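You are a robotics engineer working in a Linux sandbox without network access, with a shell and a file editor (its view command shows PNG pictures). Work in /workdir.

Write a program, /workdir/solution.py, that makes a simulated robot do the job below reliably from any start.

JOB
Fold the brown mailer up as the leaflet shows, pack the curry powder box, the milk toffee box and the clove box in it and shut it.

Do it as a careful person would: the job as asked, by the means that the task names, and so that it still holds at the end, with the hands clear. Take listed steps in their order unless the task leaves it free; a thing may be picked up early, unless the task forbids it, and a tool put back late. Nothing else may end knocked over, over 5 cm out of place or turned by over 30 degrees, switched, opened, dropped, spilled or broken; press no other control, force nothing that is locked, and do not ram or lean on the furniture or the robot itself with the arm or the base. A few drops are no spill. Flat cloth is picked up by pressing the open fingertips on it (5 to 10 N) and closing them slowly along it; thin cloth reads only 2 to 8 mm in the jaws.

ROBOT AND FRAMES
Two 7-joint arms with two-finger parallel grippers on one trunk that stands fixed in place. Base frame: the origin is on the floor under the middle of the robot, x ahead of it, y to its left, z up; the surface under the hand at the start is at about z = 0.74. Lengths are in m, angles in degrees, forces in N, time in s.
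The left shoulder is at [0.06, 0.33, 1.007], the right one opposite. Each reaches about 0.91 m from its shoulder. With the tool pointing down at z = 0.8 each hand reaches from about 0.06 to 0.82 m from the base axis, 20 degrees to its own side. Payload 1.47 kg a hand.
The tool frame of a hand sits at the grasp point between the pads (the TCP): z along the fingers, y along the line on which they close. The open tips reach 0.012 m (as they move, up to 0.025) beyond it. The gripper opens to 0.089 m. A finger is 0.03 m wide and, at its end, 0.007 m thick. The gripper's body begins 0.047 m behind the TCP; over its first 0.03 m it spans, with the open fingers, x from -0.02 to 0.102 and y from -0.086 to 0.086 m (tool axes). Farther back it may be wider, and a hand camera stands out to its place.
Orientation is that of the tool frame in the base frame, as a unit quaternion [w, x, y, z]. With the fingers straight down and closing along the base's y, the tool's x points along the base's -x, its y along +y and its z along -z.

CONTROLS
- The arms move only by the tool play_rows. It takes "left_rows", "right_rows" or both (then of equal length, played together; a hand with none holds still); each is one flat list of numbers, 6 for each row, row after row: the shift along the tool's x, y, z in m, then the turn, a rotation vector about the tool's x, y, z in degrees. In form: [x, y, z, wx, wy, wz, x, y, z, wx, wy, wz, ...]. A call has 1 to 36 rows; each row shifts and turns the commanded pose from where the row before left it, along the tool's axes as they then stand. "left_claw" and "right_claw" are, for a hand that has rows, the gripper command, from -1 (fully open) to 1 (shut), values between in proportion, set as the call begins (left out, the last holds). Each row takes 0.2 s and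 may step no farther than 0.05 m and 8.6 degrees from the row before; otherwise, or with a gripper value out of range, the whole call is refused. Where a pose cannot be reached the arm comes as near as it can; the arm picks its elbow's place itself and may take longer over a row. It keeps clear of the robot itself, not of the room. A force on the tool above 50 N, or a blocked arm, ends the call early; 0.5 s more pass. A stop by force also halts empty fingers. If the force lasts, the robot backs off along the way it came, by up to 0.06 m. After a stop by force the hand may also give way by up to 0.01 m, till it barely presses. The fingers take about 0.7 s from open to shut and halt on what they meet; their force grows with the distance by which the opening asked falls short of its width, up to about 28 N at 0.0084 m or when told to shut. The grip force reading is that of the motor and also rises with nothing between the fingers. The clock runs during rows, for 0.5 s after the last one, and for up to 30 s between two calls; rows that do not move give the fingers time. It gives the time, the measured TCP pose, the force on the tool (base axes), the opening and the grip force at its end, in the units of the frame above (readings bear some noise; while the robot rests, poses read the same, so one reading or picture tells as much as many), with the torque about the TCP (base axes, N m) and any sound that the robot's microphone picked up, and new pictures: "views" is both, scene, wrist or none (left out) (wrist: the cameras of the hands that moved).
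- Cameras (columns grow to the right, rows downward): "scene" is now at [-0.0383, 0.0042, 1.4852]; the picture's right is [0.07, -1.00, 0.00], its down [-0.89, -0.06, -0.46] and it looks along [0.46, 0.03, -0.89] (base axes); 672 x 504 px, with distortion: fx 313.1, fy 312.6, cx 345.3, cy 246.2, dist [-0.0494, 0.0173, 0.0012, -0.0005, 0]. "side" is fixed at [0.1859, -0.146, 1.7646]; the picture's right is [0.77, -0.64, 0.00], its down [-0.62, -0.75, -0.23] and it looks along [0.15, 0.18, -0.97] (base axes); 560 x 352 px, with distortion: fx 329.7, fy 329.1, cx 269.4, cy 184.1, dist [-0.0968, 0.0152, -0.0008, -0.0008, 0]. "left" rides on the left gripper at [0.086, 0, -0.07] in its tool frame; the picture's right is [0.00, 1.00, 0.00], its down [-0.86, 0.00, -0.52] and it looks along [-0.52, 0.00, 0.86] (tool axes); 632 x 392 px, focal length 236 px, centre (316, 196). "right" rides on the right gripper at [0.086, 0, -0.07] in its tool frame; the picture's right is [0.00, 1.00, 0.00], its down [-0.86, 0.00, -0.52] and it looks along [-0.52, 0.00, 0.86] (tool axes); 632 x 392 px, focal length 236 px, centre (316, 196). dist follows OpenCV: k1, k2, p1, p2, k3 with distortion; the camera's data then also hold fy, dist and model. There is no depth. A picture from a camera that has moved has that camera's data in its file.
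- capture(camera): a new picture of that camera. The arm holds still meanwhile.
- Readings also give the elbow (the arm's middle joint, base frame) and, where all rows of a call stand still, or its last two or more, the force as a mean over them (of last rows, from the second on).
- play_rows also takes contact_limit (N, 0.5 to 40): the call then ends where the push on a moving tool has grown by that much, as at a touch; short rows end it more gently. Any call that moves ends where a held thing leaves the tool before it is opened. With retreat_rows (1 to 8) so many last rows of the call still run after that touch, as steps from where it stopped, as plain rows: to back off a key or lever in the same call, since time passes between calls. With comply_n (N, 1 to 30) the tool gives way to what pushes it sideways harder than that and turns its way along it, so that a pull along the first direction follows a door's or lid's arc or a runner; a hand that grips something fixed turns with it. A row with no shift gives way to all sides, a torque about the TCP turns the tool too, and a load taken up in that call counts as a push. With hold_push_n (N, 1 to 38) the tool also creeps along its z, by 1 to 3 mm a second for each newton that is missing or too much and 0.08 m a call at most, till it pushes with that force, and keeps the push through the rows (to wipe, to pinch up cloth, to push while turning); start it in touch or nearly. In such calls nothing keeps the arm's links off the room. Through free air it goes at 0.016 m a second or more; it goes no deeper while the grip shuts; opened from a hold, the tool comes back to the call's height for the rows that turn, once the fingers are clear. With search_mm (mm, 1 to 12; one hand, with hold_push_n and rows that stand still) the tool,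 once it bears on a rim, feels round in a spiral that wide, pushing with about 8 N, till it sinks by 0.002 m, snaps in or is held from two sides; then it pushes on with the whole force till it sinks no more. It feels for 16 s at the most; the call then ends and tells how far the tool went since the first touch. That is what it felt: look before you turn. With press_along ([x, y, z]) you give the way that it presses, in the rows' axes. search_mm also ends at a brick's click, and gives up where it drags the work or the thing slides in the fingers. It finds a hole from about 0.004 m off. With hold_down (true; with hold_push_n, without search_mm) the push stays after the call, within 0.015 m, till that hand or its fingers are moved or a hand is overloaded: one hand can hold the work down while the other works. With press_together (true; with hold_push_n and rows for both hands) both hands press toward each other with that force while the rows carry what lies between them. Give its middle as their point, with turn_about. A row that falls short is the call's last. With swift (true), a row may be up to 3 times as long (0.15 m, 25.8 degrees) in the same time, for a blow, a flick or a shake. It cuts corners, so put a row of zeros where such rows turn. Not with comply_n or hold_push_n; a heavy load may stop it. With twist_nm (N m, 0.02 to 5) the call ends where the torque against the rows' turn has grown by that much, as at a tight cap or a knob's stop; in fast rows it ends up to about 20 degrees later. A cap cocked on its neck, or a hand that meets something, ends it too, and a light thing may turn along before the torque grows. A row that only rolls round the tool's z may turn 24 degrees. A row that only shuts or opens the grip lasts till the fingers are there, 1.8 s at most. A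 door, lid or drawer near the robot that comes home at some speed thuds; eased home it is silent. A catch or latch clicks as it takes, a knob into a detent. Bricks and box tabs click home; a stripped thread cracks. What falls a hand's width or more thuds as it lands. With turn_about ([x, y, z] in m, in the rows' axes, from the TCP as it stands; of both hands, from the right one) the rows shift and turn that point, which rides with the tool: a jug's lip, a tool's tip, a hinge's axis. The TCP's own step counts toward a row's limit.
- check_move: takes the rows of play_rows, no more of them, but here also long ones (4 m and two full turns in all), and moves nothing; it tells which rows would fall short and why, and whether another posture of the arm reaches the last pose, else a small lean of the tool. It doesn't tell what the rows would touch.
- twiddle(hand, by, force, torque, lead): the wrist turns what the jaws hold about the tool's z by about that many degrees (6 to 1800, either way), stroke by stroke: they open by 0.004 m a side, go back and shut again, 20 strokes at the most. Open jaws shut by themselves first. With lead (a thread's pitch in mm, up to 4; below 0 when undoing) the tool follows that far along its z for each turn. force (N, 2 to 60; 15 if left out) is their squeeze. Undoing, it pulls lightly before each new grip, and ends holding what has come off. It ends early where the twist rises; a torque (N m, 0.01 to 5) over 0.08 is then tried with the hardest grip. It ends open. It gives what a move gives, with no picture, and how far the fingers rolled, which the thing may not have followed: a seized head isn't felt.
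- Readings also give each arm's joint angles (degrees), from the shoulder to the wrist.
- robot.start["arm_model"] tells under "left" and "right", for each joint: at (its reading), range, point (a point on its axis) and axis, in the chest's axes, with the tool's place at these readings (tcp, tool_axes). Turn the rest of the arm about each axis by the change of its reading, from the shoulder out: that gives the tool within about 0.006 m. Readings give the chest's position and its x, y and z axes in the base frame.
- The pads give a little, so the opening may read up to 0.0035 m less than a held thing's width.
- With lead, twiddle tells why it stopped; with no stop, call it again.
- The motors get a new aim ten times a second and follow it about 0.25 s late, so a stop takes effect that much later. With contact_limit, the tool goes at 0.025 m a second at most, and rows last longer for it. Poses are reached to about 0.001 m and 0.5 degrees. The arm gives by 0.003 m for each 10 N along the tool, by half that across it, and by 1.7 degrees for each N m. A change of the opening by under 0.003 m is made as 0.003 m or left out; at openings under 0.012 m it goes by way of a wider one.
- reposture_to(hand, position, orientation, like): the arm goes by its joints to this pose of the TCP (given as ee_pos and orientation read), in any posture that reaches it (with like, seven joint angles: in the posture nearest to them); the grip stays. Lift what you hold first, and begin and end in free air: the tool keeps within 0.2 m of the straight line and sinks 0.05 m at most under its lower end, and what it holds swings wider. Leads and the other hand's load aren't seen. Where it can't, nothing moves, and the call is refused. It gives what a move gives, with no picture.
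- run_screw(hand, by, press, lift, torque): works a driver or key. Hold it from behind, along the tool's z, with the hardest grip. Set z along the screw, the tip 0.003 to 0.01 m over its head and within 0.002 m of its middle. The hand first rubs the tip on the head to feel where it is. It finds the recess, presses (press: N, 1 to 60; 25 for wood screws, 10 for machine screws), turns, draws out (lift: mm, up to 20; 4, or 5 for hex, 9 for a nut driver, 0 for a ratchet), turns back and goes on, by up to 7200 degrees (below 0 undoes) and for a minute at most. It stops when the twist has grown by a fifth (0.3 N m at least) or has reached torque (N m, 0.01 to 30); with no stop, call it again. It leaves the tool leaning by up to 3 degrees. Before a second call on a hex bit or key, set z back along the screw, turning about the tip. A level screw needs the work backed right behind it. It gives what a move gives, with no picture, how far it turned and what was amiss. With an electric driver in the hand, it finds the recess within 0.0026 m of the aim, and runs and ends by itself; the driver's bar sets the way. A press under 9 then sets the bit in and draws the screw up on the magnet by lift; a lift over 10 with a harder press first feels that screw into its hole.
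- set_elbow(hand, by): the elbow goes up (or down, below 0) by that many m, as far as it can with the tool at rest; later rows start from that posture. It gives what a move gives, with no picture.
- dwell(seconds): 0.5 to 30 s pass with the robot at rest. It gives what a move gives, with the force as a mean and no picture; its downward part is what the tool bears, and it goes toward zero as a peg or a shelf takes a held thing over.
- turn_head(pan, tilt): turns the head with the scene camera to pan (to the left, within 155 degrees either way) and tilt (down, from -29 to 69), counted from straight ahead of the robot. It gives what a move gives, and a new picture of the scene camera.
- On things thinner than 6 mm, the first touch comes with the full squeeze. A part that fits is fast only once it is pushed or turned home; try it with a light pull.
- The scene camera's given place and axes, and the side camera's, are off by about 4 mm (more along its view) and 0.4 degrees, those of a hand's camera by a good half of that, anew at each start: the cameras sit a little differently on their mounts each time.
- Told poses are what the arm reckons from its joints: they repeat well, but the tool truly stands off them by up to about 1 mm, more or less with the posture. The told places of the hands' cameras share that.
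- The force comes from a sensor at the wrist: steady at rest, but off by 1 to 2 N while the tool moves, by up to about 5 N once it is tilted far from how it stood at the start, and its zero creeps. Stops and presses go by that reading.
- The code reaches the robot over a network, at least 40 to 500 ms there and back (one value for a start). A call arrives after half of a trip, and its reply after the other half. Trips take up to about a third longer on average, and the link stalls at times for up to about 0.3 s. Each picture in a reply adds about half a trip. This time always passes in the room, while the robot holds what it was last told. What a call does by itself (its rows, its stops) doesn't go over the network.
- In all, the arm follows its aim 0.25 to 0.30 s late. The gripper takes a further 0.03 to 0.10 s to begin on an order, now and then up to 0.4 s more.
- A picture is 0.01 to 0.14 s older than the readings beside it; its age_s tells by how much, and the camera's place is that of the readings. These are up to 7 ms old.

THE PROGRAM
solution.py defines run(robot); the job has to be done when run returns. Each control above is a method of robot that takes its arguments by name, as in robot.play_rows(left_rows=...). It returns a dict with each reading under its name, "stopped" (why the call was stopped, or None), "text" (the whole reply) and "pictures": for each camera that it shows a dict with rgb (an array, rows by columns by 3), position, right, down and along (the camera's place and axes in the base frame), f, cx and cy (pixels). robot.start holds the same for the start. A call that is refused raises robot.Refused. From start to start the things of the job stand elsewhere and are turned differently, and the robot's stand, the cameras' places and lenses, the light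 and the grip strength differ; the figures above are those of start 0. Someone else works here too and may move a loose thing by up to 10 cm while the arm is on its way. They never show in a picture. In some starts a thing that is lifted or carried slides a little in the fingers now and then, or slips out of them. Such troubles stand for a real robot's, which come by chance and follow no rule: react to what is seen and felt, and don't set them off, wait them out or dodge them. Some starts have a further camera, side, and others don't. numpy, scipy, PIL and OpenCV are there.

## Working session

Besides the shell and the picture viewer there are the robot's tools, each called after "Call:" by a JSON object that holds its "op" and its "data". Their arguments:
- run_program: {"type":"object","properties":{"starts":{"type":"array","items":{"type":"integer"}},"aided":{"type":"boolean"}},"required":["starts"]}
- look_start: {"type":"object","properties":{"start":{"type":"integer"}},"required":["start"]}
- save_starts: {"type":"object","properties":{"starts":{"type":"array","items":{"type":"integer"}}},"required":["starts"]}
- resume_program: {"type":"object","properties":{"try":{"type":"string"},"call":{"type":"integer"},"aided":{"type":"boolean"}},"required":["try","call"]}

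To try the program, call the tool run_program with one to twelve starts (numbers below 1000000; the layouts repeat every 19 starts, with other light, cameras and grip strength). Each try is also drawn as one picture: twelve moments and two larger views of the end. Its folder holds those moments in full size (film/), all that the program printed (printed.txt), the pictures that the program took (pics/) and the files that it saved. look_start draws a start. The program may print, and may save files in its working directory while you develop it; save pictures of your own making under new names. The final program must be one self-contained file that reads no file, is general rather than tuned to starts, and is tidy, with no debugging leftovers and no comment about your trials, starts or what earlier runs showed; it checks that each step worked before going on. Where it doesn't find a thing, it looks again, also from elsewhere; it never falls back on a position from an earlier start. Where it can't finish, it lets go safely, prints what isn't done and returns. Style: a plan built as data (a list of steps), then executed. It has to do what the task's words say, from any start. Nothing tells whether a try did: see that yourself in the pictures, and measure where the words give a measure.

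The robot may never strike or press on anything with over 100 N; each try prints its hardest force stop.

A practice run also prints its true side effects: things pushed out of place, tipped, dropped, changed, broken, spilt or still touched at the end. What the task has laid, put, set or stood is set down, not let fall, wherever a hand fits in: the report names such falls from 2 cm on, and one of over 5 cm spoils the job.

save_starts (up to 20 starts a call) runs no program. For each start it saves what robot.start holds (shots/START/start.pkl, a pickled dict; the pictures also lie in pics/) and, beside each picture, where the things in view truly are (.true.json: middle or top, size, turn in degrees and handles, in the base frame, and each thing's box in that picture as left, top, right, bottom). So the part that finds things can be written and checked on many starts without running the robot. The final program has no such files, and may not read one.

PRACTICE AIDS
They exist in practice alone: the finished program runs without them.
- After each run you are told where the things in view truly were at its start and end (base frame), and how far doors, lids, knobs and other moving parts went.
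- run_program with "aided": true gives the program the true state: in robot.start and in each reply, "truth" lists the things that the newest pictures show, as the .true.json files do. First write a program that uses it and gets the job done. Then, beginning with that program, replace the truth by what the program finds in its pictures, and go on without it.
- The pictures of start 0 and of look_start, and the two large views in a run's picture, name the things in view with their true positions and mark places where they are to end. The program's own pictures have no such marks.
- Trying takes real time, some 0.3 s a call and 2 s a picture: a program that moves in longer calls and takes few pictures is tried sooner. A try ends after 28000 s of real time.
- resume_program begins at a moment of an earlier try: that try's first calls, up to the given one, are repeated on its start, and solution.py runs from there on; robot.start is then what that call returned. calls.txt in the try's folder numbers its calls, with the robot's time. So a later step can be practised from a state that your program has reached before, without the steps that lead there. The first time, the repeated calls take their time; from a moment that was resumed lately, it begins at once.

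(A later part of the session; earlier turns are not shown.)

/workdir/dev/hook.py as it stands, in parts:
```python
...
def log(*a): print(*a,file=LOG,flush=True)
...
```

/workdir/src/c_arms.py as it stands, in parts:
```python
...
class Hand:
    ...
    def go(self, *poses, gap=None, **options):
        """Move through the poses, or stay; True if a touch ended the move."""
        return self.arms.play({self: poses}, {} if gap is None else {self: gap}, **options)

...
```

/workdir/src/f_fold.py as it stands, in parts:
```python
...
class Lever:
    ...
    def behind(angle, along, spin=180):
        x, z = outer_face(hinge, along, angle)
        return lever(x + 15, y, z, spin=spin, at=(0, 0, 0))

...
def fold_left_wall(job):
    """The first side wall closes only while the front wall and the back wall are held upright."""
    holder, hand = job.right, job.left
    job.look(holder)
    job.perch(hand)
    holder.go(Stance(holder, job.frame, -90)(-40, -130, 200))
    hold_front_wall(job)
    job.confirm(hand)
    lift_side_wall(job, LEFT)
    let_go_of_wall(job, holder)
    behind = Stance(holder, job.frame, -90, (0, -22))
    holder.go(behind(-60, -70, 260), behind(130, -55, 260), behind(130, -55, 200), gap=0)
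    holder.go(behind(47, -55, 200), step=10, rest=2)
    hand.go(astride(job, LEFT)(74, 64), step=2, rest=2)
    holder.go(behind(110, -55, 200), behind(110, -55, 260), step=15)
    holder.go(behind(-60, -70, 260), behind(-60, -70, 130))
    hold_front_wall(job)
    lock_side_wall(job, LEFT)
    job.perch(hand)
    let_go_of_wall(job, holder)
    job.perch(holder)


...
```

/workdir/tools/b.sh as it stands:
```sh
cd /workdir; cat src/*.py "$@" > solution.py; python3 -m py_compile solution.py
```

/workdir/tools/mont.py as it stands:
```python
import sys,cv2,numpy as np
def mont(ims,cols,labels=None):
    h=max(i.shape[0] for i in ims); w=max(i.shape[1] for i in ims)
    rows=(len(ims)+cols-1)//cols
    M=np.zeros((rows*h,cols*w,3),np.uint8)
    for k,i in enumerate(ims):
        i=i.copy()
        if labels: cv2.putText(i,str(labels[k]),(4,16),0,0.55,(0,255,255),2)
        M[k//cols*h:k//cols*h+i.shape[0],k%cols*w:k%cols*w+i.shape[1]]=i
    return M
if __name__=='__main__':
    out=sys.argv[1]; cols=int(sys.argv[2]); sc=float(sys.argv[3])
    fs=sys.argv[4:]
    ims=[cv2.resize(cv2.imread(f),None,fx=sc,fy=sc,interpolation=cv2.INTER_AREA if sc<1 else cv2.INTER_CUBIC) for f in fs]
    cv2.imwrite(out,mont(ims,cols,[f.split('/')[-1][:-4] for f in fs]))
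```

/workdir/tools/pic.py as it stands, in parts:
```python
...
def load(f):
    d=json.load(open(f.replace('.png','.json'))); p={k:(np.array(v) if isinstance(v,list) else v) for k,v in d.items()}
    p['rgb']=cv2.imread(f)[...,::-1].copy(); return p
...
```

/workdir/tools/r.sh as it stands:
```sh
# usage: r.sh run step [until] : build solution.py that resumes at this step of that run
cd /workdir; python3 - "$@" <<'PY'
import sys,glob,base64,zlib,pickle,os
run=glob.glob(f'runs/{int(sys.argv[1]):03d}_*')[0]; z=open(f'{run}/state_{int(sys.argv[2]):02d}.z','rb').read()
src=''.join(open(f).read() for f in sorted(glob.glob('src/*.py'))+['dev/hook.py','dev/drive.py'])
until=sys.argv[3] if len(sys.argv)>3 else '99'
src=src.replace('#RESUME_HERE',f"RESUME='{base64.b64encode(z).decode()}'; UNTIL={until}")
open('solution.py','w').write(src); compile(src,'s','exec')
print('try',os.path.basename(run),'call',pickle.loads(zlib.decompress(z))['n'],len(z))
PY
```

```bash
cd /workdir && cat tools/caps.py; python3 - <<'EOF'
import pickle,zlib
d=pickle.loads(zlib.decompress(open('runs/048_start9/state_08.z','rb').read()))
print(d['state']['z'],[ (s,v[0]['mount'].round(2)) for s,v in d['hands'].items()])
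EOF
```

```text
import sys,pickle,glob,os; sys.path.insert(0,'tools')
from mont import mont
exec(''.join(open(f).read() for f in sorted(glob.glob('src/*.py'))))
H=open('dev/hook.py').read(); exec(H[H.index('SHORT='):H.index('class Spy')])
np.set_printoptions(suppress=True,precision=1,linewidth=200)
def caps(run):
    run=glob.glob(f'runs/{run}*')[0]; out=[]
    P=sorted(glob.glob(run+'/pics/*.png')); C=sorted(glob.glob(run+'/cap_*.pkl'))
    for cam in('left','right','scene'):
        p=[f for f in P if f.endswith(cam+'.png')]; c=[f for f in C if f.endswith(cam+'.pkl')]
        import json
        pos=[np.array(json.load(open(f[:-3]+'json'))['position']) for f in p]; k=0
        for g in c:
            d=pickle.load(open(g,'rb'))
            while k<len(p) and (np.linalg.norm(pos[k]-d['p']['position'])>.0005 or '/000_' in p[k]): k+=1
            if k>=len(p): break
            d['p']['rgb']=cv2.imread(p[k])[...,::-1].copy(); d['cam']=cam; d['n']=int(g.split('cap_')[1][:3]); d['file']=p[k]; out.append(d); k+=1
    return sorted(out,key=lambda d:d['n'])
def rect(view,rgb,fr,u0,u1,v0,v1,s,z=2.9):
    U,V=np.meshgrid(np.arange(u1,u0,-s),np.arange(v1,v0,-s),indexing='ij')
    q=view.project(fr.to_base(np.stack([U,V,U*0+z],-1))).astype(np.float32)
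    return cv2.remap(rgb[...,::-1].copy(),q[...,0],q[...,1],cv2.INTER_CUBIC)
def overlay(view,rgb,body,sc=2,colour=None):
    im=cv2.resize(rgb[...,::-1].copy(),None,fx=sc,fy=sc,interpolation=cv2.INTER_CUBIC)
    _,_,px,n=view.contour(body)
    if not len(px): return im
    miss,ok=view.edges(*(colour or View.card_colour)(view),px,n,2)
    for p,m,o in zip(px,miss,ok): cv2.circle(im,tuple(np.round((p+.5)*sc-.5).astype(int)),1,(0,255,0) if o and abs(m)<1.2 else (0,0,255),-1)
    return im
739.6416087201537 [(1, array([-0.52,  2.58, -1.16, -0.08, -0.1 , -0.06])), (-1, array([-2.13, -2.01,  1.56,  0.05,  0.18,  0.06]))]
```

```bash
cd /workdir && python3 - <<'EOF'
p='src/f_fold.py'; s=open(p).read()
s=s.replace("""    holder.go(behind(-60, -70, 260), behind(130, -55, 260), behind(130, -55, 200), gap=0)
""","""    round_lid = [behind(-60, -70, 130), behind(-30, -160, 200), behind(165, -160, 200), behind(165, -55, 200)]
    holder.go(*round_lid, gap=0)
""").replace("""    holder.go(behind(110, -55, 200), behind(110, -55, 260), step=15)
    holder.go(behind(-60, -70, 260), behind(-60, -70, 130))
""","""    holder.go(behind(110, -55, 200), step=15)
    holder.go(*reversed(round_lid))
""")
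open(p,'w').write(s)
EOF
sh tools/r.sh 48 8; sed -n '1p;177,181p' runs/048_start9/calls.txt; grep -B1 "== 8" runs/048_start9/log.txt | cut -c1-100
```

```text
try 048_start9 call 179 611708
1 0.2 s capture
177 493.2 s play_rows
178 496.0 s play_rows
179 499.8 s play_rows
180 501.1 s play_rows
181 501.3 s capture
179 perch r[-19.8 -150.4 200.1] F[-0.2 -0.6 -0.1] g0.0  
== 8 fold and lock the left wall n 179 t 500
```

```bash
cd /workdir && sh tools/b.sh dev/hook.py dev/drive.py; cat > tools/sum.sh <<'EOF'
# usage: sum.sh runnumber [width] : short report of each start of a run
cd /workdir; for R in runs/$(printf %03d $1)_*; do echo "#### $R"; grep -h "^==\|ERR\|STOP\|PLACE\|Snag\|Error\|^!!" $R/log.txt | grep -v "^== [0-9]" | cut -c1-${2:-170}; grep "^== [0-9]" $R/log.txt | tail -1; tail -n 1 $R/log.txt | cut -c1-200; done
EOF
```

```text
(no output)
```

Call:
{"op": "run_program", "data": {"starts": [9,0,7,14], "aided": true}}

```text
start 9: the program ran to its end; ended at 804 s after 317 calls; force stops 0; side effects: gift cloves is still touched; picture: runs/049_start9/film.png
truly, at the start (base frame, m): brown mailer middle [0.337, 0.163, 0.741], turned -98.0 degrees; curry powder box middle [0.524, -0.062, 0.75], turned 18.0 degrees; brown mailer inside top [0.341, 0.162, 0.743], turned -98.0 degrees; milk toffee box middle [0.406, -0.136, 0.749], turned 9.0 degrees; clove box middle [0.547, -0.166, 0.749], turned -154.0 degrees; brown mailer back wall middle [0.423, 0.151, 0.741], turned to -0.0 degrees (shut 90.0, open 0.0); brown mailer left back ear middle [0.438, 0.267, 0.741], turned to 0.0 degrees (shut 90.0, open 0.0); brown mailer lid middle [0.508, 0.139, 0.741], turned to -0.0 degrees (shut 90.0, open 0.0); brown mailer left lid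 wing middle [0.523, 0.245, 0.741], turned to 0.0 degrees (shut 90.0, open 0.0); brown mailer left outer wall middle [0.354, 0.288, 0.741], turned to -0.0 degrees (shut 90.0, open 0.0); brown mailer right inner wall middle [0.311, -0.029, 0.741], turned to 0.0 degrees (shut 90.0, open 0.0); brown mailer right back ear middle [0.406, 0.035, 0.741], turned to 0.0 degrees (shut 90.0, open 0.0); brown mailer right lid wing middle [0.494, 0.033, 0.741], turned to 0.0 degrees (shut 90.0, open 0.0); cup lid middle [0.485, -0.322, 0.746], turned 90.0 degrees; brown mailer right wall top middle [0.315, 0.004, 0.741], turned to 0.0 degrees (shut 90.0, open 0.0); brown mailer left wall top middle [0.358, 0.321, 0.741], turned to 0.0 degrees (shut 90.0, open 0.0)
truly, at the end (base frame, m): brown mailer middle [0.378, 0.157, 0.741], turned -89.0 degrees; curry powder box middle [0.577, -0.1, 0.75], turned 16.0 degrees; brown mailer inside top [0.382, 0.157, 0.743], turned -89.0 degrees; milk toffee box middle [0.406, -0.136, 0.749], turned 9.0 degrees; clove box middle [0.547, -0.166, 0.749], turned -154.0 degrees; brown mailer left lid wing middle [0.435, 0.265, 0.858], turned to -0.1 degrees (shut 90.0, open 0.0); brown mailer tuck flap middle [0.437, 0.158, 0.939], turned to 1.2 degrees (shut 90.0, open 0.0); brown mailer left wall top middle [0.377, 0.25, 0.802], turned to 93.7 degrees (shut 90.0, open 0.0); brown mailer lid middle [0.437, 0.158, 0.857], turned to 0.3 degrees (shut 90.0, open 0.0); brown mailer left outer wall middle [0.377, 0.253, 0.772], turned to 89.6 degrees (shut 90.0, open 0.0); brown mailer left front ear middle [0.345, 0.25, 0.771], turned to 89.5 degrees (shut 90.0, open 0.0); brown mailer left inner wall middle [0.377, 0.246, 0.772], turned to 85.6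 degrees (shut 90.0, open 0.0); cup lid middle [0.567, -0.3, 0.746], turned 90.0 degrees; brown mailer left back ear middle [0.409, 0.25, 0.771], turned to 89.5 degrees (shut 90.0, open 0.0); brown mailer right lid wing middle [0.438, 0.051, 0.858], turned to 0.0 degrees (shut 90.0, open 0.0); brown mailer right back ear middle [0.412, 0.065, 0.771], turned to 89.5 degrees (shut 90.0, open 0.0)
truly, parts that move: brown mailer back wall turns from 90 (shut) to 0 (open) degrees: -0 at the start, -0.1 to 143.5 on the way, 89 at the end; brown mailer left back ear turns from 90 (shut) to 0 (open) degrees: 0 at the start, -15.3 to 133 on the way, 89.5 at the end; brown mailer lid turns from 90 (shut) to 0 (open) degrees: -0 at the start, -0 to 14.8 on the way, 0.3 at the end; brown mailer left lid wing turns from 90 (shut) to 0 (open) degrees: 0 at the start, -0.1 to 0 on the way, -0.1 at the end; brown mailer left outer wall turns from 90 (shut) to 0 (open) degrees: -0 at the start, -0 to 90.4 on the way, 89.6 at the end; brown mailer right inner wall turns from 90 (shut) to 0 (open) degrees: 0 at the start, 0 to 108.7 on the way, 86.5 at the end; brown mailer right back ear turns from 90 (shut) to 0 (open) degrees: 0 at the start, -15.3 to 129.8 on the way, 89.5 at the end; brown mailer right lid wing turns from 90 (shut) to 0 (open) degrees: 0 at the start, 0 to 0 on the way, 0 at the end

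start 0: the program ran to its end; ended at 722 s after 293 calls; force stops 0; side effects: mailer left side is still touched; mailer left inner is still touched; picture: runs/049_start0/film.png
truly, at the start (base frame, m): brown mailer middle [0.329, 0.158, 0.741], turned -57.0 degrees; curry powder box middle [0.385, -0.202, 0.75], turned 142.0 degrees; brown mailer inside top [0.332, 0.16, 0.743], turned -57.0 degrees; milk toffee box middle [0.482, -0.196, 0.749], turned 102.0 degrees; clove box middle [0.242, -0.149, 0.749], turned -91.0 degrees; cup lid middle [0.567, -0.35, 0.746], turned 90.0 degrees; cup lid middle [0.485, -0.372, 0.746], turned 90.0 degrees; cup lid middle [0.481, -0.454, 0.746], turned 90.0 degrees; box cover middle [0.65, -0.502, 0.767], turned 90.0 degrees; cup lid middle [0.485, -0.535, 0.746], turned 90.0 degrees; brown mailer back wall middle [0.402, 0.205, 0.741], turned to -0.0 degrees (shut 90.0, open 0.0); brown mailer lid middle [0.473, 0.252, 0.741], turned to -0.0 degrees (shut 90.0, open 0.0); brown mailer right back ear middle [0.465, 0.106, 0.741], turned to 0.0 degrees (shut 90.0, open 0.0); brown mailer right lid wing middle [0.532, 0.162, 0.741], turned to 0.0 degrees (shut 90.0, open 0.0); brown mailer right outer wall middle [0.398, 0.052, 0.741], turned to -0.0 degrees (shut 90.0, open 0.0); brown mailer left back ear middle [0.337, 0.303, 0.741], turned to 0.0 degrees (shut 90.0, open 0.0)
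truly, at the end (base frame, m): brown mailer middle [0.368, 0.17, 0.742], turned -89.0 degrees; curry powder box middle [0.385, -0.202, 0.75], turned 142.0 degrees; brown mailer inside top [0.372, 0.17, 0.743], turned -89.0 degrees; milk toffee box middle [0.482, -0.196, 0.749], turned 102.0 degrees; clove box middle [0.242, -0.149, 0.749], turned -91.0 degrees; brown mailer left inner wall middle [0.366, 0.259, 0.772], turned to 85.7 degrees (shut 90.0, open 0.0); brown mailer left outer wall middle [0.366, 0.266, 0.772], turned to 89.7 degrees (shut 90.0, open 0.0); brown mailer left front ear middle [0.334, 0.262, 0.771], turned to 89.5 degrees (shut 90.0, open 0.0); brown mailer left wall top middle [0.366, 0.262, 0.802], turned to 94.7 degrees (shut 90.0, open 0.0); brown mailer right wall top middle [0.369, 0.077, 0.804], turned to 78.0 degrees (shut 90.0, open 0.0); brown mailer left back ear middle [0.399, 0.263, 0.772], turned to 89.5 degrees (shut 90.0, open 0.0); brown mailer right inner wall middle [0.369, 0.081, 0.775], turned to 101.2 degrees (shut 90.0, open 0.0); brown mailer right outer wall middle [0.369, 0.074, 0.773], turned to 89.6 degrees (shut 90.0, open 0.0); brown mailer right front ear middle [0.337, 0.077, 0.772], turned to 89.5 degrees (shut 90.0, open 0.0); brown mailer right lid wing middle [0.43, 0.064, 0.859], turned to 0.2 degrees (shut 90.0, open 0.0); brown mailer right back ear middle [0.402, 0.078, 0.772], turned to 89.5 degrees (shut 90.0, open 0.0)
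truly, parts that move: brown mailer back wall turns from 90 (shut) to 0 (open) degrees: -0 at the start, -0.1 to 144.9 on the way, 88.2 at the end; brown mailer lid turns from 90 (shut) to 0 (open) degrees: -0 at the start, -0.1 to 14.7 on the way, 0.6 at the end; brown mailer right back ear turns from 90 (shut) to 0 (open) degrees: 0 at the start, -18.9 to 133.4 on the way, 89.5 at the end; brown mailer right lid wing turns from 90 (shut) to 0 (open) degrees: 0 at the start, 0 to 0.2 on the way, 0.2 at the end; brown mailer right outer wall turns from 90 (shut) to 0 (open) degrees: -0 at the start, -0.2 to 90.4 on the way, 89.6 at the end; brown mailer left back ear turns from 90 (shut) to 0 (open) degrees: 0 at the start, -18.9 to 134.1 on the way, 89.5 at the end; brown mailer left lid wing turns from 90 (shut) to 0 (open) degrees: 0 at the start, 0 to 0.2 on the way, 0 at the end; brown mailer right front ear turns from 90 (shut) to 0 (open) degrees: -0 at the start, -20 to 136.5 on the way, 89.5 at the end

start 7: the program ran to its end; ended at 549 s after 207 calls; force stops 1, the hardest at 50 N; side effects: mailer is still touched; mailer left inner is still touched; picture: runs/049_start7/film.png
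truly, at the start (base frame, m): brown mailer middle [0.323, 0.092, 0.741], turned -88.0 degrees; curry powder box middle [0.294, -0.196, 0.75], turned -86.0 degrees; brown mailer inside top [0.327, 0.092, 0.743], turned -88.0 degrees; milk toffee box middle [0.381, -0.247, 0.749], turned 159.0 degrees; clove box middle [0.592, -0.241, 0.749], turned 134.0 degrees; brown mailer back wall middle [0.41, 0.095, 0.741], turned to -0.0 degrees (shut 90.0, open 0.0); brown mailer lid middle [0.495, 0.098, 0.741], turned to -0.0 degrees (shut 90.0, open 0.0); brown mailer left lid wing middle [0.492, 0.205, 0.741], turned to 0.0 degrees (shut 90.0, open 0.0); brown mailer left back ear middle [0.404, 0.212, 0.741], turned to 0.0 degrees (shut 90.0, open 0.0); brown mailer tuck flap middle [0.577, 0.101, 0.741], turned to -0.0 degrees (shut 90.0, open 0.0); brown mailer right lid wing middle [0.5, -0.009, 0.741], turned to 0.0 degrees (shut 90.0, open 0.0); brown mailer right back ear middle [0.413, -0.023, 0.741], turned to 0.0 degrees (shut 90.0, open 0.0); brown mailer left outer wall middle [0.318, 0.218, 0.741], turned to -0.0 degrees (shut 90.0, open 0.0); brown mailer right outer wall middle [0.328, -0.035, 0.741], turned to -0.0 degrees (shut 90.0, open 0.0); brown mailer left wall top middle [0.317, 0.252, 0.741], turned to 0.0 degrees (shut 90.0, open 0.0); brown mailer front wall middle [0.236, 0.088, 0.741], turned to -0.0 degrees (shut 90.0, open 0.0)
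truly, at the end (base frame, m): brown mailer middle [0.386, 0.111, 0.741], turned -91.0 degrees; curry powder box middle [0.294, -0.196, 0.75], turned -86.0 degrees; brown mailer inside top [0.39, 0.111, 0.743], turned -91.0 degrees; milk toffee box middle [0.381, -0.247, 0.749], turned 159.0 degrees; clove box middle [0.592, -0.241, 0.749], turned 134.0 degrees; brown mailer left inner wall middle [0.387, 0.17, 0.808], turned to 18.6 degrees (shut 90.0, open 0.0); brown mailer left wall top middle [0.387, 0.203, 0.804], turned to 65.5 degrees (shut 90.0, open 0.0); brown mailer front wall middle [0.329, 0.111, 0.772], turned to 89.4 degrees (shut 90.0, open 0.0); brown mailer right front ear middle [0.353, 0.015, 0.771], turned to 81.8 degrees (shut 90.0, open 0.0); brown mailer left outer wall middle [0.388, 0.206, 0.772], turned to 90.4 degrees (shut 90.0, open 0.0); brown mailer left front ear middle [0.356, 0.204, 0.771], turned to 90.0 degrees (shut 90.0, open 0.0); brown mailer left back ear middle [0.428, 0.198, 0.776], turned to 100.4 degrees (shut 90.0, open 0.0); brown mailer left lid wing middle [0.468, 0.217, 0.855], turned to 0.0 degrees (shut 90.0, open 0.0); brown mailer right outer wall middle [0.385, -0.016, 0.742], turned to 0.3 degrees (shut 90.0, open 0.0); brown mailer right back ear middle [0.426, 0.012, 0.776], turned to 77.5 degrees (shut 90.0, open 0.0); brown mailer lid middle [0.467, 0.11, 0.855], turned to 7.7 degrees (shut 90.0, open 0.0)
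truly, parts that move: brown mailer back wall turns from 90 (shut) to 0 (open) degrees: -0 at the start, -0 to 144 on the way, 73.5 at the end; brown mailer lid turns from 90 (shut) to 0 (open) degrees: -0 at the start, -0.1 to 20.2 on the way, 7.7 at the end; brown mailer left lid wing turns from 90 (shut) to 0 (open) degrees: 0 at the start, 0 to 0.1 on the way, 0 at the end; brown mailer left back ear turns from 90 (shut) to 0 (open) degrees: 0 at the start, -16.8 to 131 on the way, 100.4 at the end; brown mailer tuck flap turns from 90 (shut) to 0 (open) degrees: -0 at the start, -0 to 5.1 on the way, 1.2 at the end; brown mailer right lid wing turns from 90 (shut) to 0 (open) degrees: 0 at the start, 0 to 0.1 on the way, 0.1 at the end; brown mailer right back ear turns from 90 (shut) to 0 (open) degrees: 0 at the start, -16.8 to 133.5 on the way, 77.5 at the end; brown mailer left outer wall turns from 90 (shut) to 0 (open) degrees: -0 at the start, -0 to 90.5 on the way, 90.4 at the end

start 14: the program ran to its end; ended at 61 s after 32 calls; force stops 0; side effects: mailer is still touched; picture: runs/049_start14/film.png
truly, at the start (base frame, m): brown mailer middle [0.416, 0.275, 0.741], turned -85.0 degrees; curry powder box middle [0.339, -0.041, 0.75], turned 134.0 degrees; brown mailer inside top [0.42, 0.275, 0.743], turned -85.0 degrees; milk toffee box middle [0.583, 0.002, 0.749], turned 22.0 degrees; clove box middle [0.463, -0.034, 0.749], turned -103.0 degrees; brown mailer left outer wall middle [0.406, 0.401, 0.741], turned to -0.0 degrees (shut 90.0, open 0.0); brown mailer back wall middle [0.503, 0.282, 0.741], turned to -0.0 degrees (shut 90.0, open 0.0); brown mailer left back ear middle [0.492, 0.399, 0.741], turned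 to 0.0 degrees (shut 90.0, open 0.0); brown mailer front wall middle [0.329, 0.268, 0.741], turned to 0.0 degrees (shut 90.0, open 0.0); brown mailer left wall top middle [0.403, 0.435, 0.741], turned to 0.0 degrees (shut 90.0, open 0.0); brown mailer left front ear middle [0.321, 0.385, 0.741], turned to -0.0 degrees (shut 90.0, open 0.0); brown mailer left inner wall middle [0.401, 0.468, 0.741], turned to 0.0 degrees (shut 90.0, open 0.0); brown mailer right inner wall middle [0.431, 0.082, 0.741], turned to 0.0 degrees (shut 90.0, open 0.0); brown mailer lid middle [0.588, 0.289, 0.741], turned to -0.0 degrees (shut 90.0, open 0.0); brown mailer left lid wing middle [0.58, 0.395, 0.741], turned to 0.0 degrees (shut 90.0, open 0.0); brown mailer right outer wall middle [0.426, 0.149, 0.741], turned to -0.0 degrees (shut 90.0, open 0.0)
truly, at the end (base frame, m): brown mailer middle [0.416, 0.275, 0.741], turned -86.0 degrees; curry powder box middle [0.339, -0.041, 0.75], turned 134.0 degrees; brown mailer inside top [0.42, 0.275, 0.743], turned -86.0 degrees; milk toffee box middle [0.583, 0.002, 0.749], turned 22.0 degrees; clove box middle [0.463, -0.034, 0.749], turned -103.0 degrees; brown mailer back wall middle [0.503, 0.282, 0.741], turned to 0.0 degrees (shut 90.0, open 0.0); brown mailer left outer wall middle [0.406, 0.401, 0.741], turned to 0.0 degrees (shut 90.0, open 0.0); brown mailer left back ear middle [0.492, 0.398, 0.741], turned to 0.0 degrees (shut 90.0, open 0.0); brown mailer front wall middle [0.33, 0.268, 0.742], turned to 0.0 degrees (shut 90.0, open 0.0); brown mailer left wall top middle [0.404, 0.435, 0.742], turned to -0.0 degrees (shut 90.0, open 0.0); brown mailer left front ear middle [0.322, 0.385, 0.742], turned to 0.0 degrees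 (shut 90.0, open 0.0); brown mailer lid middle [0.588, 0.288, 0.742], turned to -0.0 degrees (shut 90.0, open 0.0); brown mailer left lid wing middle [0.58, 0.395, 0.742], turned to 0.0 degrees (shut 90.0, open 0.0); brown mailer left inner wall middle [0.401, 0.468, 0.742], turned to -0.0 degrees (shut 90.0, open 0.0); brown mailer right back ear middle [0.511, 0.164, 0.742], turned to 0.0 degrees (shut 90.0, open 0.0); brown mailer right outer wall middle [0.426, 0.149, 0.742], turned to 0.0 degrees (shut 90.0, open 0.0)
truly, parts that move: brown mailer left outer wall turns from 90 (shut) to 0 (open) degrees: -0 at the start, -0 to -0 on the way, 0 at the end; brown mailer back wall turns from 90 (shut) to 0 (open) degrees: -0 at the start, -0 to -0 on the way, 0 at the end; brown mailer left back ear turns from 90 (shut) to 0 (open) degrees: 0 at the start, 0 to 0 on the way, 0 at the end; brown mailer front wall turns from 90 (shut) to 0 (open) degrees: 0 at the start, 0 to 0 on the way, 0 at the end; brown mailer left wall top turns from 90 (shut) to 0 (open) degrees: 0 at the start, 0 to 0 on the way, -0 at the end; brown mailer left front ear turns from 90 (shut) to 0 (open) degrees: -0 at the start, -0 to -0 on the way, 0 at the end; brown mailer left inner wall turns from 90 (shut) to 0 (open) degrees: 0 at the start, 0 to 0 on the way, -0 at the end; brown mailer right inner wall turns from 90 (shut) to 0 (open) degrees: 0 at the start, 0 to 0 on the way, -0 at the end
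```

```bash
cd /workdir; sh tools/sum.sh 49
```

```text
#### runs/049_start0
   PLACE [335.5 158.2  35.4] -> [287.5 166.2   0. ] crowding [0.] [12.2] depth [90.2]
   PLACE [279.  171.1   3.2] -> [391.  131.1   0. ] crowding [0.] [0.] depth [193.7]
   PLACE [393.8 131.4   0.6] -> [353.8 163.4   0. ] crowding [0.] [0.] depth [156.5]
239 let_go_of_wall r[-54.4 -33. 1.3] F[-2.6 1.7 14.8] g31.7 ERR[1 4 -7 0 0 0] J[57 25 5 123 3 26 148]  
   PLACE [364.5 172.5   1. ] -> None crowding [0.] [0.] depth [167.2]
292 lock_side_wall (21) r[-2.3 -97.7 71.2] F[-1.4 -0.5 -0.4] ERR[0 -5 -14 0 0 0] J[35 15 21 123 -19 39 -112]  
== FAILED  step.act(job,*step.details)
    raise Snag(f"the {hand.name} hand did not get where it was sent")
<run_path>.Snag: the right hand did not get where it was sent
== 9 fold and lock the right wall n 242 t 620
lBE=90 lFE=90 lI=86 lO=90 lTop=95 rBE=90 rFE=90 rI=101 rO=90 rTop=78
#### runs/049_start14
31 raise_front_wall (25) r[-108.4 -72.3 162.6] F[-0.1 0. -0.5] g40.0 ERR[34 -28 13 -1 0 0] J[50 24 17 93 -8 64 -114]  
== FAILED Traceback (most recent call last):
    raise Snag(f"the {hand.name} hand did not get where it was sent")
<run_path>.Snag: the right hand did not get where it was sent
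== 1 raise the front wall n 21 t 42

#### runs/049_start7
   PLACE [394.7  92.5   3.6] -> [330.7 164.5   0. ] crowding [0.] [1.] depth [84.8]
   PLACE [321.2 167.4   3.3] -> [345.2 159.4   0. ] crowding [0.] [0.] depth [99.3]
   PLACE [346.  159.3   0.6] -> [386.  111.3   0. ] crowding [0.] [0.] depth [140.1]
206 let_go_of_wall (6) r[-55.9 -41.9 3.9] F[-1.7 -1.2 21.1] g28.8 STOP stopped in row 1 (right hand): the force on the tool passed its limit at 50 N (the reading 
== FAILED ~~^^^^^^^^^^^^^^^^^^^
    raise Snag(stopped)
<run_path>.Snag: stopped in row 1 (right hand): the force on the tool passed its limit at 50 N (the readings are from after the stop); the commanded pose is now the measu
== 8 fold and lock the left wall n 179 t 483
F=89 lBE=100 lFE=90 lI=19 lO=90 lTop=66 Lid=8 rBE=78 rFE=82
#### runs/049_start9
   PLACE [350.1 155.9  -5.5] -> [302.1 171.9   0. ] crowding [0.] [36.] depth [108.3]
   PLACE [291.8 176.3   3.5] -> [387.8 168.3   0. ] crowding [0.] [0.] depth [193.9]
   PLACE [388.5 169.    0.4] -> [372.5 153.    0. ] crowding [0.] [0.] depth [178.6]
   PLACE [373.7 159.1  -0. ] -> None crowding [0.] [14.6] depth [179.8]
299 lock_side_wall (21) r[-0.7 -94.2 76.1] F[-0.6 -1.1 0.3] ERR[1 -2 -9 0 0 0] J[0 24 57 122 -37 45 -101]  
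305 let_go_of_wall l[-0.5 94.3 2.9] F[1.6 1.3 12.5] g31.2 ERR[3 0 -7 0 0 0] J[20 -4 -10 167 -23 7 -148]  
== FAILED File "solution.py", line 1433, in run
    raise Snag(stopped)
<run_path>.Snag: stopped in row 6 (right hand): the force on the tool changed by as much as was asked; the commanded pose now lies on the row's line, as far along as the 
== 10 pack the curry powder box n 307 t 784
lBE=90 lFE=90 lI=86 lO=90 lTop=94 rBE=90 T=1
```

```bash
cd /workdir && for s in 0 9; do echo "## $s"; grep "lock_side\|== [89]\|>>" runs/049_start$s/log.txt | sed -n '/== 8/,$p' | sed 's/lock_side_wall //; s/ J\[.*\]//' | cut -c1-130; done
```

```text
## 0
== 8 fold and lock the left wall n 172 t 468
   >> 174 r [353.5 163.5  -0.1] err [ 1.2 -0.8  0.1] sup 0.96 [0.2 0.4 0.1] lBE=78 lFE=82 rBE=77 rFE=79 T=1
   >> 181 l [357.7 167.    0.3] err [ 2.4 -0.5  0.5] sup 0.72 [0.3 0.4 0.1] B=72 F=90 lBE=78 lFE=82 rBE=77 rFE=79
210 l[-2. 61. 75.5] F[-0.8 0.5 -0.1] (22)  
211 l[-1.6 66.8 75.2] F[-0.4 0.4 0. ] g13.9 (21)  
212 l[-1.8 71.2 74.6] F[-0.9 0.7 -0.3] g24.8 (21)  
213 l[-1.7 76.3 75. ] F[-1.2 0.6 -0.1] g35.6 (22)  
214 l[-2. 80.2 75.4] F[-0.6 0.1 0. ] g46.9 (20)  
215 l[-1.8 83.9 75. ] F[-0.3 0.3 -0.1] g56.1 (20)  
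216 l[-1.5 78.8 56.5] F[-0.3 0.3 1. ] (20)  
217 l[-1.5 76.1 47.1] F[-0.6 3.7 3.1] g50.8 (20)  
218 l[-1.8 78.5 36.5] F[0.6 2.8 3.7] g46.5 (20) HELD 
219 l[-1.5 77.8 36.6] F[0.2 6. 2. ] g47.2 (20)  
220 l[-0.9 80.2 28.2] F[0.1 6. 5.4] g42.9 (23)  
221 l[-1. 82.5 18.7] F[1. 7.7 6.4] g38.0 (23)  
222 l[-1.5 85.6 16. ] F[0.1 7.7 6.7] g32.3 (23)  
223 l[-1.5 88. 16. ] F[4. 10.6 -1. ] g27.1 (23)  
224 l[-1.9 89.5 17.3] F[4.7 10.2 -3.7] g24.4 (23)  
225 l[-1.9 91.4 17.5] F[2.7 6.6 -1.3] g21.1 (23)  
226 l[-1.9 91.5 17.5] F[2.8 6.9 -1.3] g20.8 (23)  
227 l[-1.9 91.6 17.5] F[2.9 7.1 -1.2] g20.8 (23)  
228 l[-1.9 91.6 17.5] F[3. 7.3 -1.2] g20.5 (23)  
229 l[-1.7 91.7 17.2] F[1.7 8. 3.3] (23)  
230 l[-1.2 95.9 16.5] F[2.4 14.5 6.7] (23)  
231 l[-0.7 94.9 16.5] F[-0.4 23.9 18.1] (23)  
232 l[-4.7 87.5 9.2] F[-0.8 4.6 1.1] g24.8 (22)  
233 l[-1.6 92. 84.8] F[-0.7 0.2 -0.8] (22)  click, click
234 l[-1.3 90.2 80.2] F[-0.8 0.4 -0.8] g0.0 (21)  
235 l[-1.4 89.8 66.2] F[-1. -1.4 -0.4] (20) TOUCH 
236 l[0.5 88. 56. ] F[-8.2 -4.9 18.8] (21)  
237 l[-1.2 90.1 115.7] F[-1. 0.2 -1.1] (21)  
== 9 fold and lock the right wall n 242 t 620
   >> 244 r [364.5 172.5   1. ] err [ 1.5 -0.5  0. ] sup 0.99 [0.2 0.5 0.1] lBE=90 lFE=90 lI=87 lO=90 lTop=92 rBE=77 rFE=79 T=1
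   >> 246 l [365.3 172.7   1.1] err [ 2.3 -0.3  0.1] sup 0.98 [0.2 0.3 0.1] lBE=90 lFE=90 lI=87 lO=90 lTop=92 rBE=77 rFE=79 T=1
   >> 252 r [366.4 170.7   1.3] err [ 1.2 -1.3  0.2] sup 0.86 [0.2 0.5 0.1] B=88 F=90 lBE=90 lFE=90 lI=88 lO=90 lTop=92 T=1
271 (19) r[-2.5 -62.5 73.4] F[-1.7 -1.2 1. ]  
272 (18) r[-2.5 -65.5 74.4] F[-0.7 -0.5 1. ] g13.9  
273 (19) r[-1.5 -71.1 76.3] F[-1.4 -0.7 0.4] g24.8  
274 (22) r[-1.7 -75.5 76.5] F[-0.9 -0.7 0.8] g36.0  
275 (17) r[-1.7 -79.4 76.1] F[-1.5 -0.5 0.8] g46.9  
276 (23) r[-2.3 -83.4 76.4] F[-1.3 -0.2 0.4] g56.1  
277 (21) r[-2.2 -77.8 57.6] F[-0.9 -0.9 1.1]  
278 (21) r[-1.1 -75.3 47.9] F[-1.3 -0.9 2.2] g50.2  
279 (21) r[-1.7 -76.5 37.1] F[-0.2 0.4 1.5] g46.5  
280 (20) r[-2.1 -79. 26.2] F[-0.9 0.3 1.5] g41.6  
281 (19) r[-1.8 -82. 18.1] F[-1.2 1. 0.3] g36.0  
282 (20) r[-1.9 -84.8 15.8] F[-0.8 1.3 -0.4] g30.4  
283 (19) r[-2. -83.4 16.6] F[-0.4 6.7 -0.3] g25.7  
284 (21) r[-1.7 -87.6 17.4] F[-0.4 7.5 -0.2] g18.5 HELD 
285 (21) r[-1.6 -87.7 17. ] F[-0.7 3. 1.5] g18.5  
286 (21) r[-1.6 -90.4 17.7] F[-0.5 6.4 0.3] g12.9  
287 (21) r[-2.4 -92.5 17.5] F[0.4 7.5 1. ] g9.2  
288 (20) r[-2.4 -92.6 17.5] F[-1.1 6.5 3.1]  
289 (20) r[-2.3 -92.6 17.4] F[-3.7 2.8 11.3]  
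290 (19) r[-2.2 -92.5 17.1] F[-7.8 -1.8 24.9]  
291 (20) r[-1.9 -92.7 17.1] F[-1.3 -0.4 -0.4] g24.4  
292 (21) r[-2.3 -97.7 71.2] F[-1.4 -0.5 -0.4] ERR[0 -5 -14 0 0 0]  
    lock_side_wall(job, RIGHT)
  File "solution.py", line 1098, in lock_side_wall
## 9
== 8 fold and lock the left wall n 179 t 497
   >> 181 r [370.4 153.2  -0.2] err [-0.6 -1.8 -0.2] sup 0.99 [0.2 0.4 0.1] lBE=77 lFE=80 rBE=75 rFE=80 T=1
   >> 188 l [370.5 157.8  -0.3] err [-0.8  1.1 -0.2] sup 0.71 [0.4 0.4 0.2] B=73 F=90 lBE=77 lFE=80 rBE=75 rFE=80
217 l[-2.7 61.2 74.8] F[-0.2 0.6 0.9] (22)  
218 l[-1.8 65.7 76. ] F[0.4 0.4 1.2] g14.1 (22)  
219 l[-1.9 70.4 76.1] F[0.4 0.4 0.9] g24.7 (22)  
220 l[-2.2 74.6 76. ] F[0.7 -0.1 1.1] g36.1 (21)  
221 l[-1.3 79.4 76.4] F[0.5 0.3 0.9] g46.7 (22)  
222 l[-1.7 83.5 75.9] F[0.3 0. 0.8] g55.5 (20)  
223 l[-0.8 77.8 60.2] F[-1.3 1.4 8.4] (22)  
224 l[-2.3 75.6 46.5] F[1.5 2.2 0.7] g48.6 (22) HELD 
225 l[-2.2 75.8 46.2] F[-0.2 3.8 1.1] g48.6 (22)  
226 l[-1.2 77.2 37.4] F[0.3 2.8 4.3] g46.4 (22) HELD 
227 l[-1.1 77. 37.3] F[1.4 4. 4.2] g46.7 (21)  
228 l[-1.7 79.9 28.5] F[0.5 1.5 -0.7] g41.4 (20) HELD 
229 l[-0.9 79.3 28.6] F[-1.6 4.8 4.7] g42.2 (21)  
230 l[-0.2 82.4 18.8] F[0.3 6.4 5.8] g36.9 (21)  
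231 l[-1.1 84.6 15.7] F[2.5 8.2 6.3] g31.5 (21)  
232 l[-1.2 87.4 16. ] F[4.1 8.1 0.4] g27.0 (21)  
233 l[-2.6 89.5 17.8] F[4.8 8.8 0.3] g23.2 (21)  
234 l[-2.7 92.7 18.7] F[3.5 8.7 0.3] g15.6 (21)  
235 l[-3.2 95.1 19.1] F[4. 12.9 0.5] g9.1 (22)  
236 l[-2.6 94.3 18.4] F[2.3 17.1 2.8] (22)  
237 l[-2.2 94.1 18.2] F[1. 15.9 7.7] (22)  
238 l[-1.2 93.8 17.2] F[-1.7 18.3 15.6] (22)  
239 l[-3.7 87.6 11.5] F[0.7 3.5 2.8] g24.3 (22)  
240 l[-2. 91.5 85.4] F[0.2 0.3 0.4] (23)  
241 l[-2.3 90.4 80. ] F[0.1 0.2 0.4] g0.0 (21)  
242 l[-1.5 90.1 66.7] F[-0. 0.8 2. ] (21) TOUCH click, click
243 l[-0.7 89.1 62.5] F[-7. 0.1 21.1] (21)  
244 l[-2.2 90.6 123. ] F[0.1 0. 0. ] (22)  
== 9 fold and lock the right wall n 249 t 662
   >> 251 r [373.7 159.1  -0. ] err [-0.3 -1.9 -0. ] sup 0.98 [0.2 0.5 0.1] lBE=90 lFE=90 lI=86 lO=90 lTop=93 rBE=75 rFE=80 T=1
   >> 253 l [374.1 161.6  -0.2] err [ 0.1  0.6 -0.2] sup 0.94 [0.2 0.3 0.1] lBE=90 lFE=90 lI=86 lO=90 lTop=93 rBE=75 rFE=80 T=1
   >> 259 r [375.9 158.2   0.4] err [-0.4 -2.3  0.2] sup 0.87 [0.2 0.5 0.1] B=88 F=90 lBE=90 lFE=90 lI=87 lO=90 lTop=94 T=1
278 (19) r[-1.9 -60.9 74.4] F[-0.7 -1.8 1. ]  
279 (19) r[-2.5 -65.9 75.3] F[-0.3 -1.2 1.1] g14.1  
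280 (18) r[-1.6 -70.5 76.4] F[0.2 -0.9 1.1] g24.7  
281 (20) r[-2.7 -74.8 76. ] F[-0.3 -1.2 0.8] g36.1  
282 (20) r[-2.3 -80.2 75.6] F[0.3 -1. 1.2] g46.7  
283 (18) r[-2.2 -83.3 75.3] F[-0.9 -1.3 1. ] g55.9  
284 (19) r[-2.3 -78.1 56.1] F[0.1 -1.3 1.3]  
285 (19) r[-2.2 -74.6 46.3] F[0.1 -1.2 2.7] g50.2  
286 (20) r[-2.9 -76.5 35.8] F[-0.5 -0.6 2.3] g46.4  
287 (19) r[-2.1 -79.2 24.6] F[0.2 -0.2 1.3] g41.4  
288 (19) r[-2.3 -81.8 17.2] F[-0.5 0.1 1.2] g36.1  
289 (19) r[-2. -84.9 14.5] F[-0.4 0.8 0.8] g30.4  
290 (19) r[-2.3 -83.9 15.8] F[0.1 5.2 -0.1] g25.8  
291 (19) r[-2.5 -88.2 17.2] F[0.7 5.7 -0.3] g17.9 HELD 
292 (21) r[-2.4 -88.1 16.4] F[-0.6 1.6 0.6] g18.2  
293 (20) r[-1.9 -90.8 17.4] F[0.3 3.2 0.1] g13.3  
294 (20) r[-2.5 -92.5 17.6] F[0.4 2.8 -0.4] g9.1  
295 (20) r[-2.4 -92.6 17. ] F[-1.9 0.8 3. ]  
296 (19) r[-2.2 -92.6 16.9] F[-2.7 -0.5 6.1]  
297 (20) r[-2.2 -92.5 16.7] F[-6. -6.2 19.7]  
298 (21) r[-2.4 -92.7 17. ] F[-0.3 -0.9 0.1] g24.3  
299 (21) r[-0.7 -94.2 76.1] F[-0.6 -1.1 0.3] ERR[1 -2 -9 0 0 0]  
300 (21) r[-2. -90.4 79.6] F[-0.3 -1.2 -0.1] g0.0  
301 (20) r[-2.5 -90.1 66.7] F[-0.2 -1. 0.8] TOUCH click, click
302 (19) r[-2.5 -88.4 64.8] F[-3.8 -6.8 21.5]  
303 (21) r[-2.6 -90.1 123.2] F[-0.5 -1.4 -0.5]  
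   >> 309 r [377.5 156.    0.9] err [-0.8 -1.3 -0. ] sup 0.97 [0.2 0.3 0.2] lFE=90 lI=86 lO=90 lTop=94 rFE=90 rO=90 rTop=93 T=1
```

```bash
cd /workdir && cat > tools/rig.py <<'EOF'
import pickle,numpy as np,glob
from scipy.spatial.transform import Rotation as Rot
np.set_printoptions(suppress=True,precision=0,linewidth=200)
M=pickle.load(open('/workdir/shots/9/start.pkl','rb'))['arm_model']; CH=np.array([0,0,1007.])
def fk(side,J):
    m=M[side]; P=np.array(m['point']+[m['tcp']])*1000; A=np.array(m['axis']); T=np.array(m['tool_axes']).T.copy()
    for i in range(7):
        R=Rot.from_rotvec(A[i]/np.linalg.norm(A[i])*(J[i]-m['at'][i]),degrees=True).as_matrix()
        P[i+1:]=(P[i+1:]-P[i])@R.T+P[i]; A[i+1:]=A[i+1:]@R.T; T=R@T
    return P+CH,A,T
def chain(P):
    pts=[P[0],P[2],P[3],P[4],P[6]+(P[6]-P[7])/150*97,P[6],P[6]+(P[7]-P[6])*.5]
    return np.concatenate([np.linspace(a,b,12) for a,b in zip(pts,pts[1:])])
def gap(JL,JR):
    a,b=chain(fk('left',JL)[0]),chain(fk('right',JR)[0]); D=np.linalg.norm(a[:,None]-b,axis=2); i,j=np.unravel_index(D.argmin(),D.shape)
    return D.min(),i/12,j/12
if __name__=='__main__':
    import sys
    for run in sys.argv[1:]:
        T=pickle.load(open(f'runs/{run}/track.pkl','rb')); J={}; worst={}
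        for n,who,h,pose,g,j,el,place in T:
            J[h]=j
            if len(J)==2:
                d=gap(J['left'],J['right'])
                if d[0]<worst.get(who,(999,))[0]: worst[who]=(*d,n)
        print(run,' '.join(f'{k}:{v[0]:.0f}({v[1]:.1f},{v[2]:.1f})@{v[3]}' for k,v in worst.items() if v[0]<220))
        print(fk('left',J['left'])[0][[3,4,7]].ravel(),fk('right',J['right'])[0][[3,4,7]].ravel())
EOF
python3 tools/rig.py 043_start9 049_start14 049_start9 049_start0 049_start7; tail -n 22 runs/049_start14/log.txt | head -12 | cut -c1-160
```

```text
043_start9 push_onto_table:204(0.0,4.1)@26 raise_front_wall:120(2.1,3.9)@38 pin:192(2.3,4.7)@36
[ 234.  213. 1218.  506.  182.  998.  397.  166.  765.] [  81. -279. 1300.  210.   24. 1177.  239.   94.  930.]
049_start14 raise_front_wall:108(2.2,3.9)@31 pin:216(2.2,4.3)@29
[ 223.  254. 1244.  431.  404. 1005.  445.  312.  764.] [ 156. -193. 1253.  288.  122. 1173.  315.  193.  926.]
049_start9 perch:214(3.9,5.9)@140 push_onto_table:201(0.0,4.1)@26 raise_front_wall:139(5.9,5.9)@53 pin:207(4.2,5.9)@121 pry:174(2.7,3.9)@46 grasp:135(5.9,5.4)@215 raise_back_wall:163(5.9,5.9)@102 fold_ears:203(4.8,5.9)@120 fold_ear:135(5.9,5.9)@136 fold_left_wall:184(5.1,5.9)@212 hold_front_wall:131(5.6,5.9)@213 lift_side_wall:140(5.9,5.3)@205 let_go_of_wall:133(5.5,5.9)@207 lock_side_wall:123(5.9,5.2)@217 fold_right_wall:170(5.2,5.9)@277
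[ -55.  399. 1273.  283.  323. 1211.  355.  305.  964.] [ 218. -108. 1127.  554.  -79. 1031.  580.  -99.  775.]
049_start0 perch:211(3.9,5.9)@133 raise_front_wall:142(5.9,5.9)@46 pin:207(4.2,5.9)@114 pry:201(2.9,3.9)@39 draw_by_front_wall:162(5.9,5.9)@58 grasp:136(5.9,5.4)@208 draw:191(5.9,4.2)@56 raise_back_wall:158(5.9,5.9)@95 fold_ears:203(4.8,5.9)@113 fold_ear:132(5.9,5.9)@129 fold_left_wall:185(4.6,5.9)@202 hold_front_wall:131(5.6,5.9)@206 lift_side_wall:139(5.9,5.3)@198 let_go_of_wall:135(5.5,5.9)@200 lock_side_wall:123(5.9,5.2)@210 fold_right_wall:168(5.2,5.9)@270
[  67.  341. 1304.  249.  303. 1006.  357.  265.  775.] [ 152. -244. 1277.  302.    3. 1077.  363.   73.  836.]
049_start7 perch:214(3.9,5.9)@140 raise_front_wall:143(5.9,5.9)@52 pin:207(4.2,5.9)@121 pry:189(2.8,3.9)@46 draw_by_front_wall:165(5.9,5.9)@65 draw:189(5.9,4.2)@63 raise_back_wall:159(5.9,5.9)@102 fold_ears:203(4.8,5.9)@120 fold_ear:133(5.9,5.9)@136 hold_front_wall:216(5.9,4.7)@184 lift_side_wall:137(5.9,5.3)@205 let_go_of_wall:139(5.9,5.3)@206
[ 130.  504. 1238.  319.  258. 1073.  379.  187.  833.] [  -6. -114. 1201.  253.   28. 1012.  328.   68.  769.]
25 raise_front_wall l[32. 21. 100.4] F[1.3 0.6 -1.1]  
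26 pin l[27.8 21.3 40.1] F[0.9 1.1 -1.4]  
27 pin l[27.2 20.4 13.2] F[0.7 1.1 -1. ]  
28 pin l[28. 21. 7.4] F[1. 1.2 -0.3] TOUCH 
29 pin l[27.9 21. 5.2] F[-7.1 2. 21.6]  
   >> 30 r [416.8 273.8   4.5] err [ 0.4 -0.8 -0.2] sup 0.84 [0.2 0.3 0.1] 
31 raise_front_wall (25) r[-108.4 -72.3 162.6] F[-0.1 0. -0.5] g40.0 ERR[34 -28 13 -1 0 0] J[50 24 17 93 -8 64 -114]  
== FAILED Traceback (most recent call last):
  File "solution.py", line 1433, in run
    else: step.act(job,*step.details)
          ~~~~~~~~^^^^^^^^^^^^^^^^^^^
  File "solution.py", line 866, in raise_front_wall
```

```bash
cd /workdir && python3 - <<'EOF'
import json,glob,numpy as np
for i in range(19):
    T={}
    for f in glob.glob(f'shots/{i}/pics/*.true.json'):
        d=json.load(open(f)); d=d if isinstance(d,list) else d.get('things',d)
        for t in d: T[t['name']]=t
    m=T['brown mailer']; print(i,np.round(np.array(m['centre'][:2])*1000).astype(int),round(m['yaw']+90),*[f"{np.round(np.array(T[k]['centre'][:2])*1000).astype(int)}{round(T[k]['yaw'])%180}" for k in('curry powder box','milk toffee box','clove box') if k in T])
EOF
```

```text
0 [329 158] 33 [ 385 -202]142 [ 482 -196]102 [ 242 -149]89
1 [395 163] -35 [ 577 -196]5 [ 464 -135]69 [ 366 -200]35
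2 [310 188] 18 [ 281 -125]157 [ 381 -119]69 [ 472 -105]95
3 [341 214] 20 [281 -33]72 [473 -87]85 [ 355 -175]33
4 [438 212] -23 [ 377 -115]67 [ 469 -125]109 [556 -93]137
5 [365 168] -12 [ 295 -126]116 [ 620 -108]105 [452 -88]36
6 [373 201] -10 [313 -89]121 [530 -24]155 [ 469 -117]84
7 [323  92] 2 [ 294 -196]94 [ 381 -247]159 [ 592 -241]134
8 [331 185] 6 [589 -56]62 [369 -68]22 [468 -82]108
9 [337 163] -8 [524 -62]18 [ 406 -136]9 [ 547 -166]26
10 [397 142] 30 [ 383 -155]84 [ 517 -117]173 [ 527 -213]26
11 [427 208] 8 [334 -80]5 [ 370 -202]85 [605  30]93
12 [327  93] 5 [ 603 -201]54 [ 497 -158]41 [ 366 -199]42
13 [424 164] 10 [578  -7]5 [ 361 -134]53 [ 615 -179]134
14 [416 275] 5 [339 -41]134 [583   2]22 [463 -34]77
15 [377  90] 20 [ 277 -199]76 [ 361 -233]87 [ 497 -236]50
16 [393 182] 22 [267 -65]118 [ 370 -109]32 [ 499 -144]53
17 [432 142] 19 [ 397 -117]107 [ 516 -129]57 [ 647 -103]175
18 [381 183] -6 [543 -32]82 [ 314 -115]70 [432 -71]10
```

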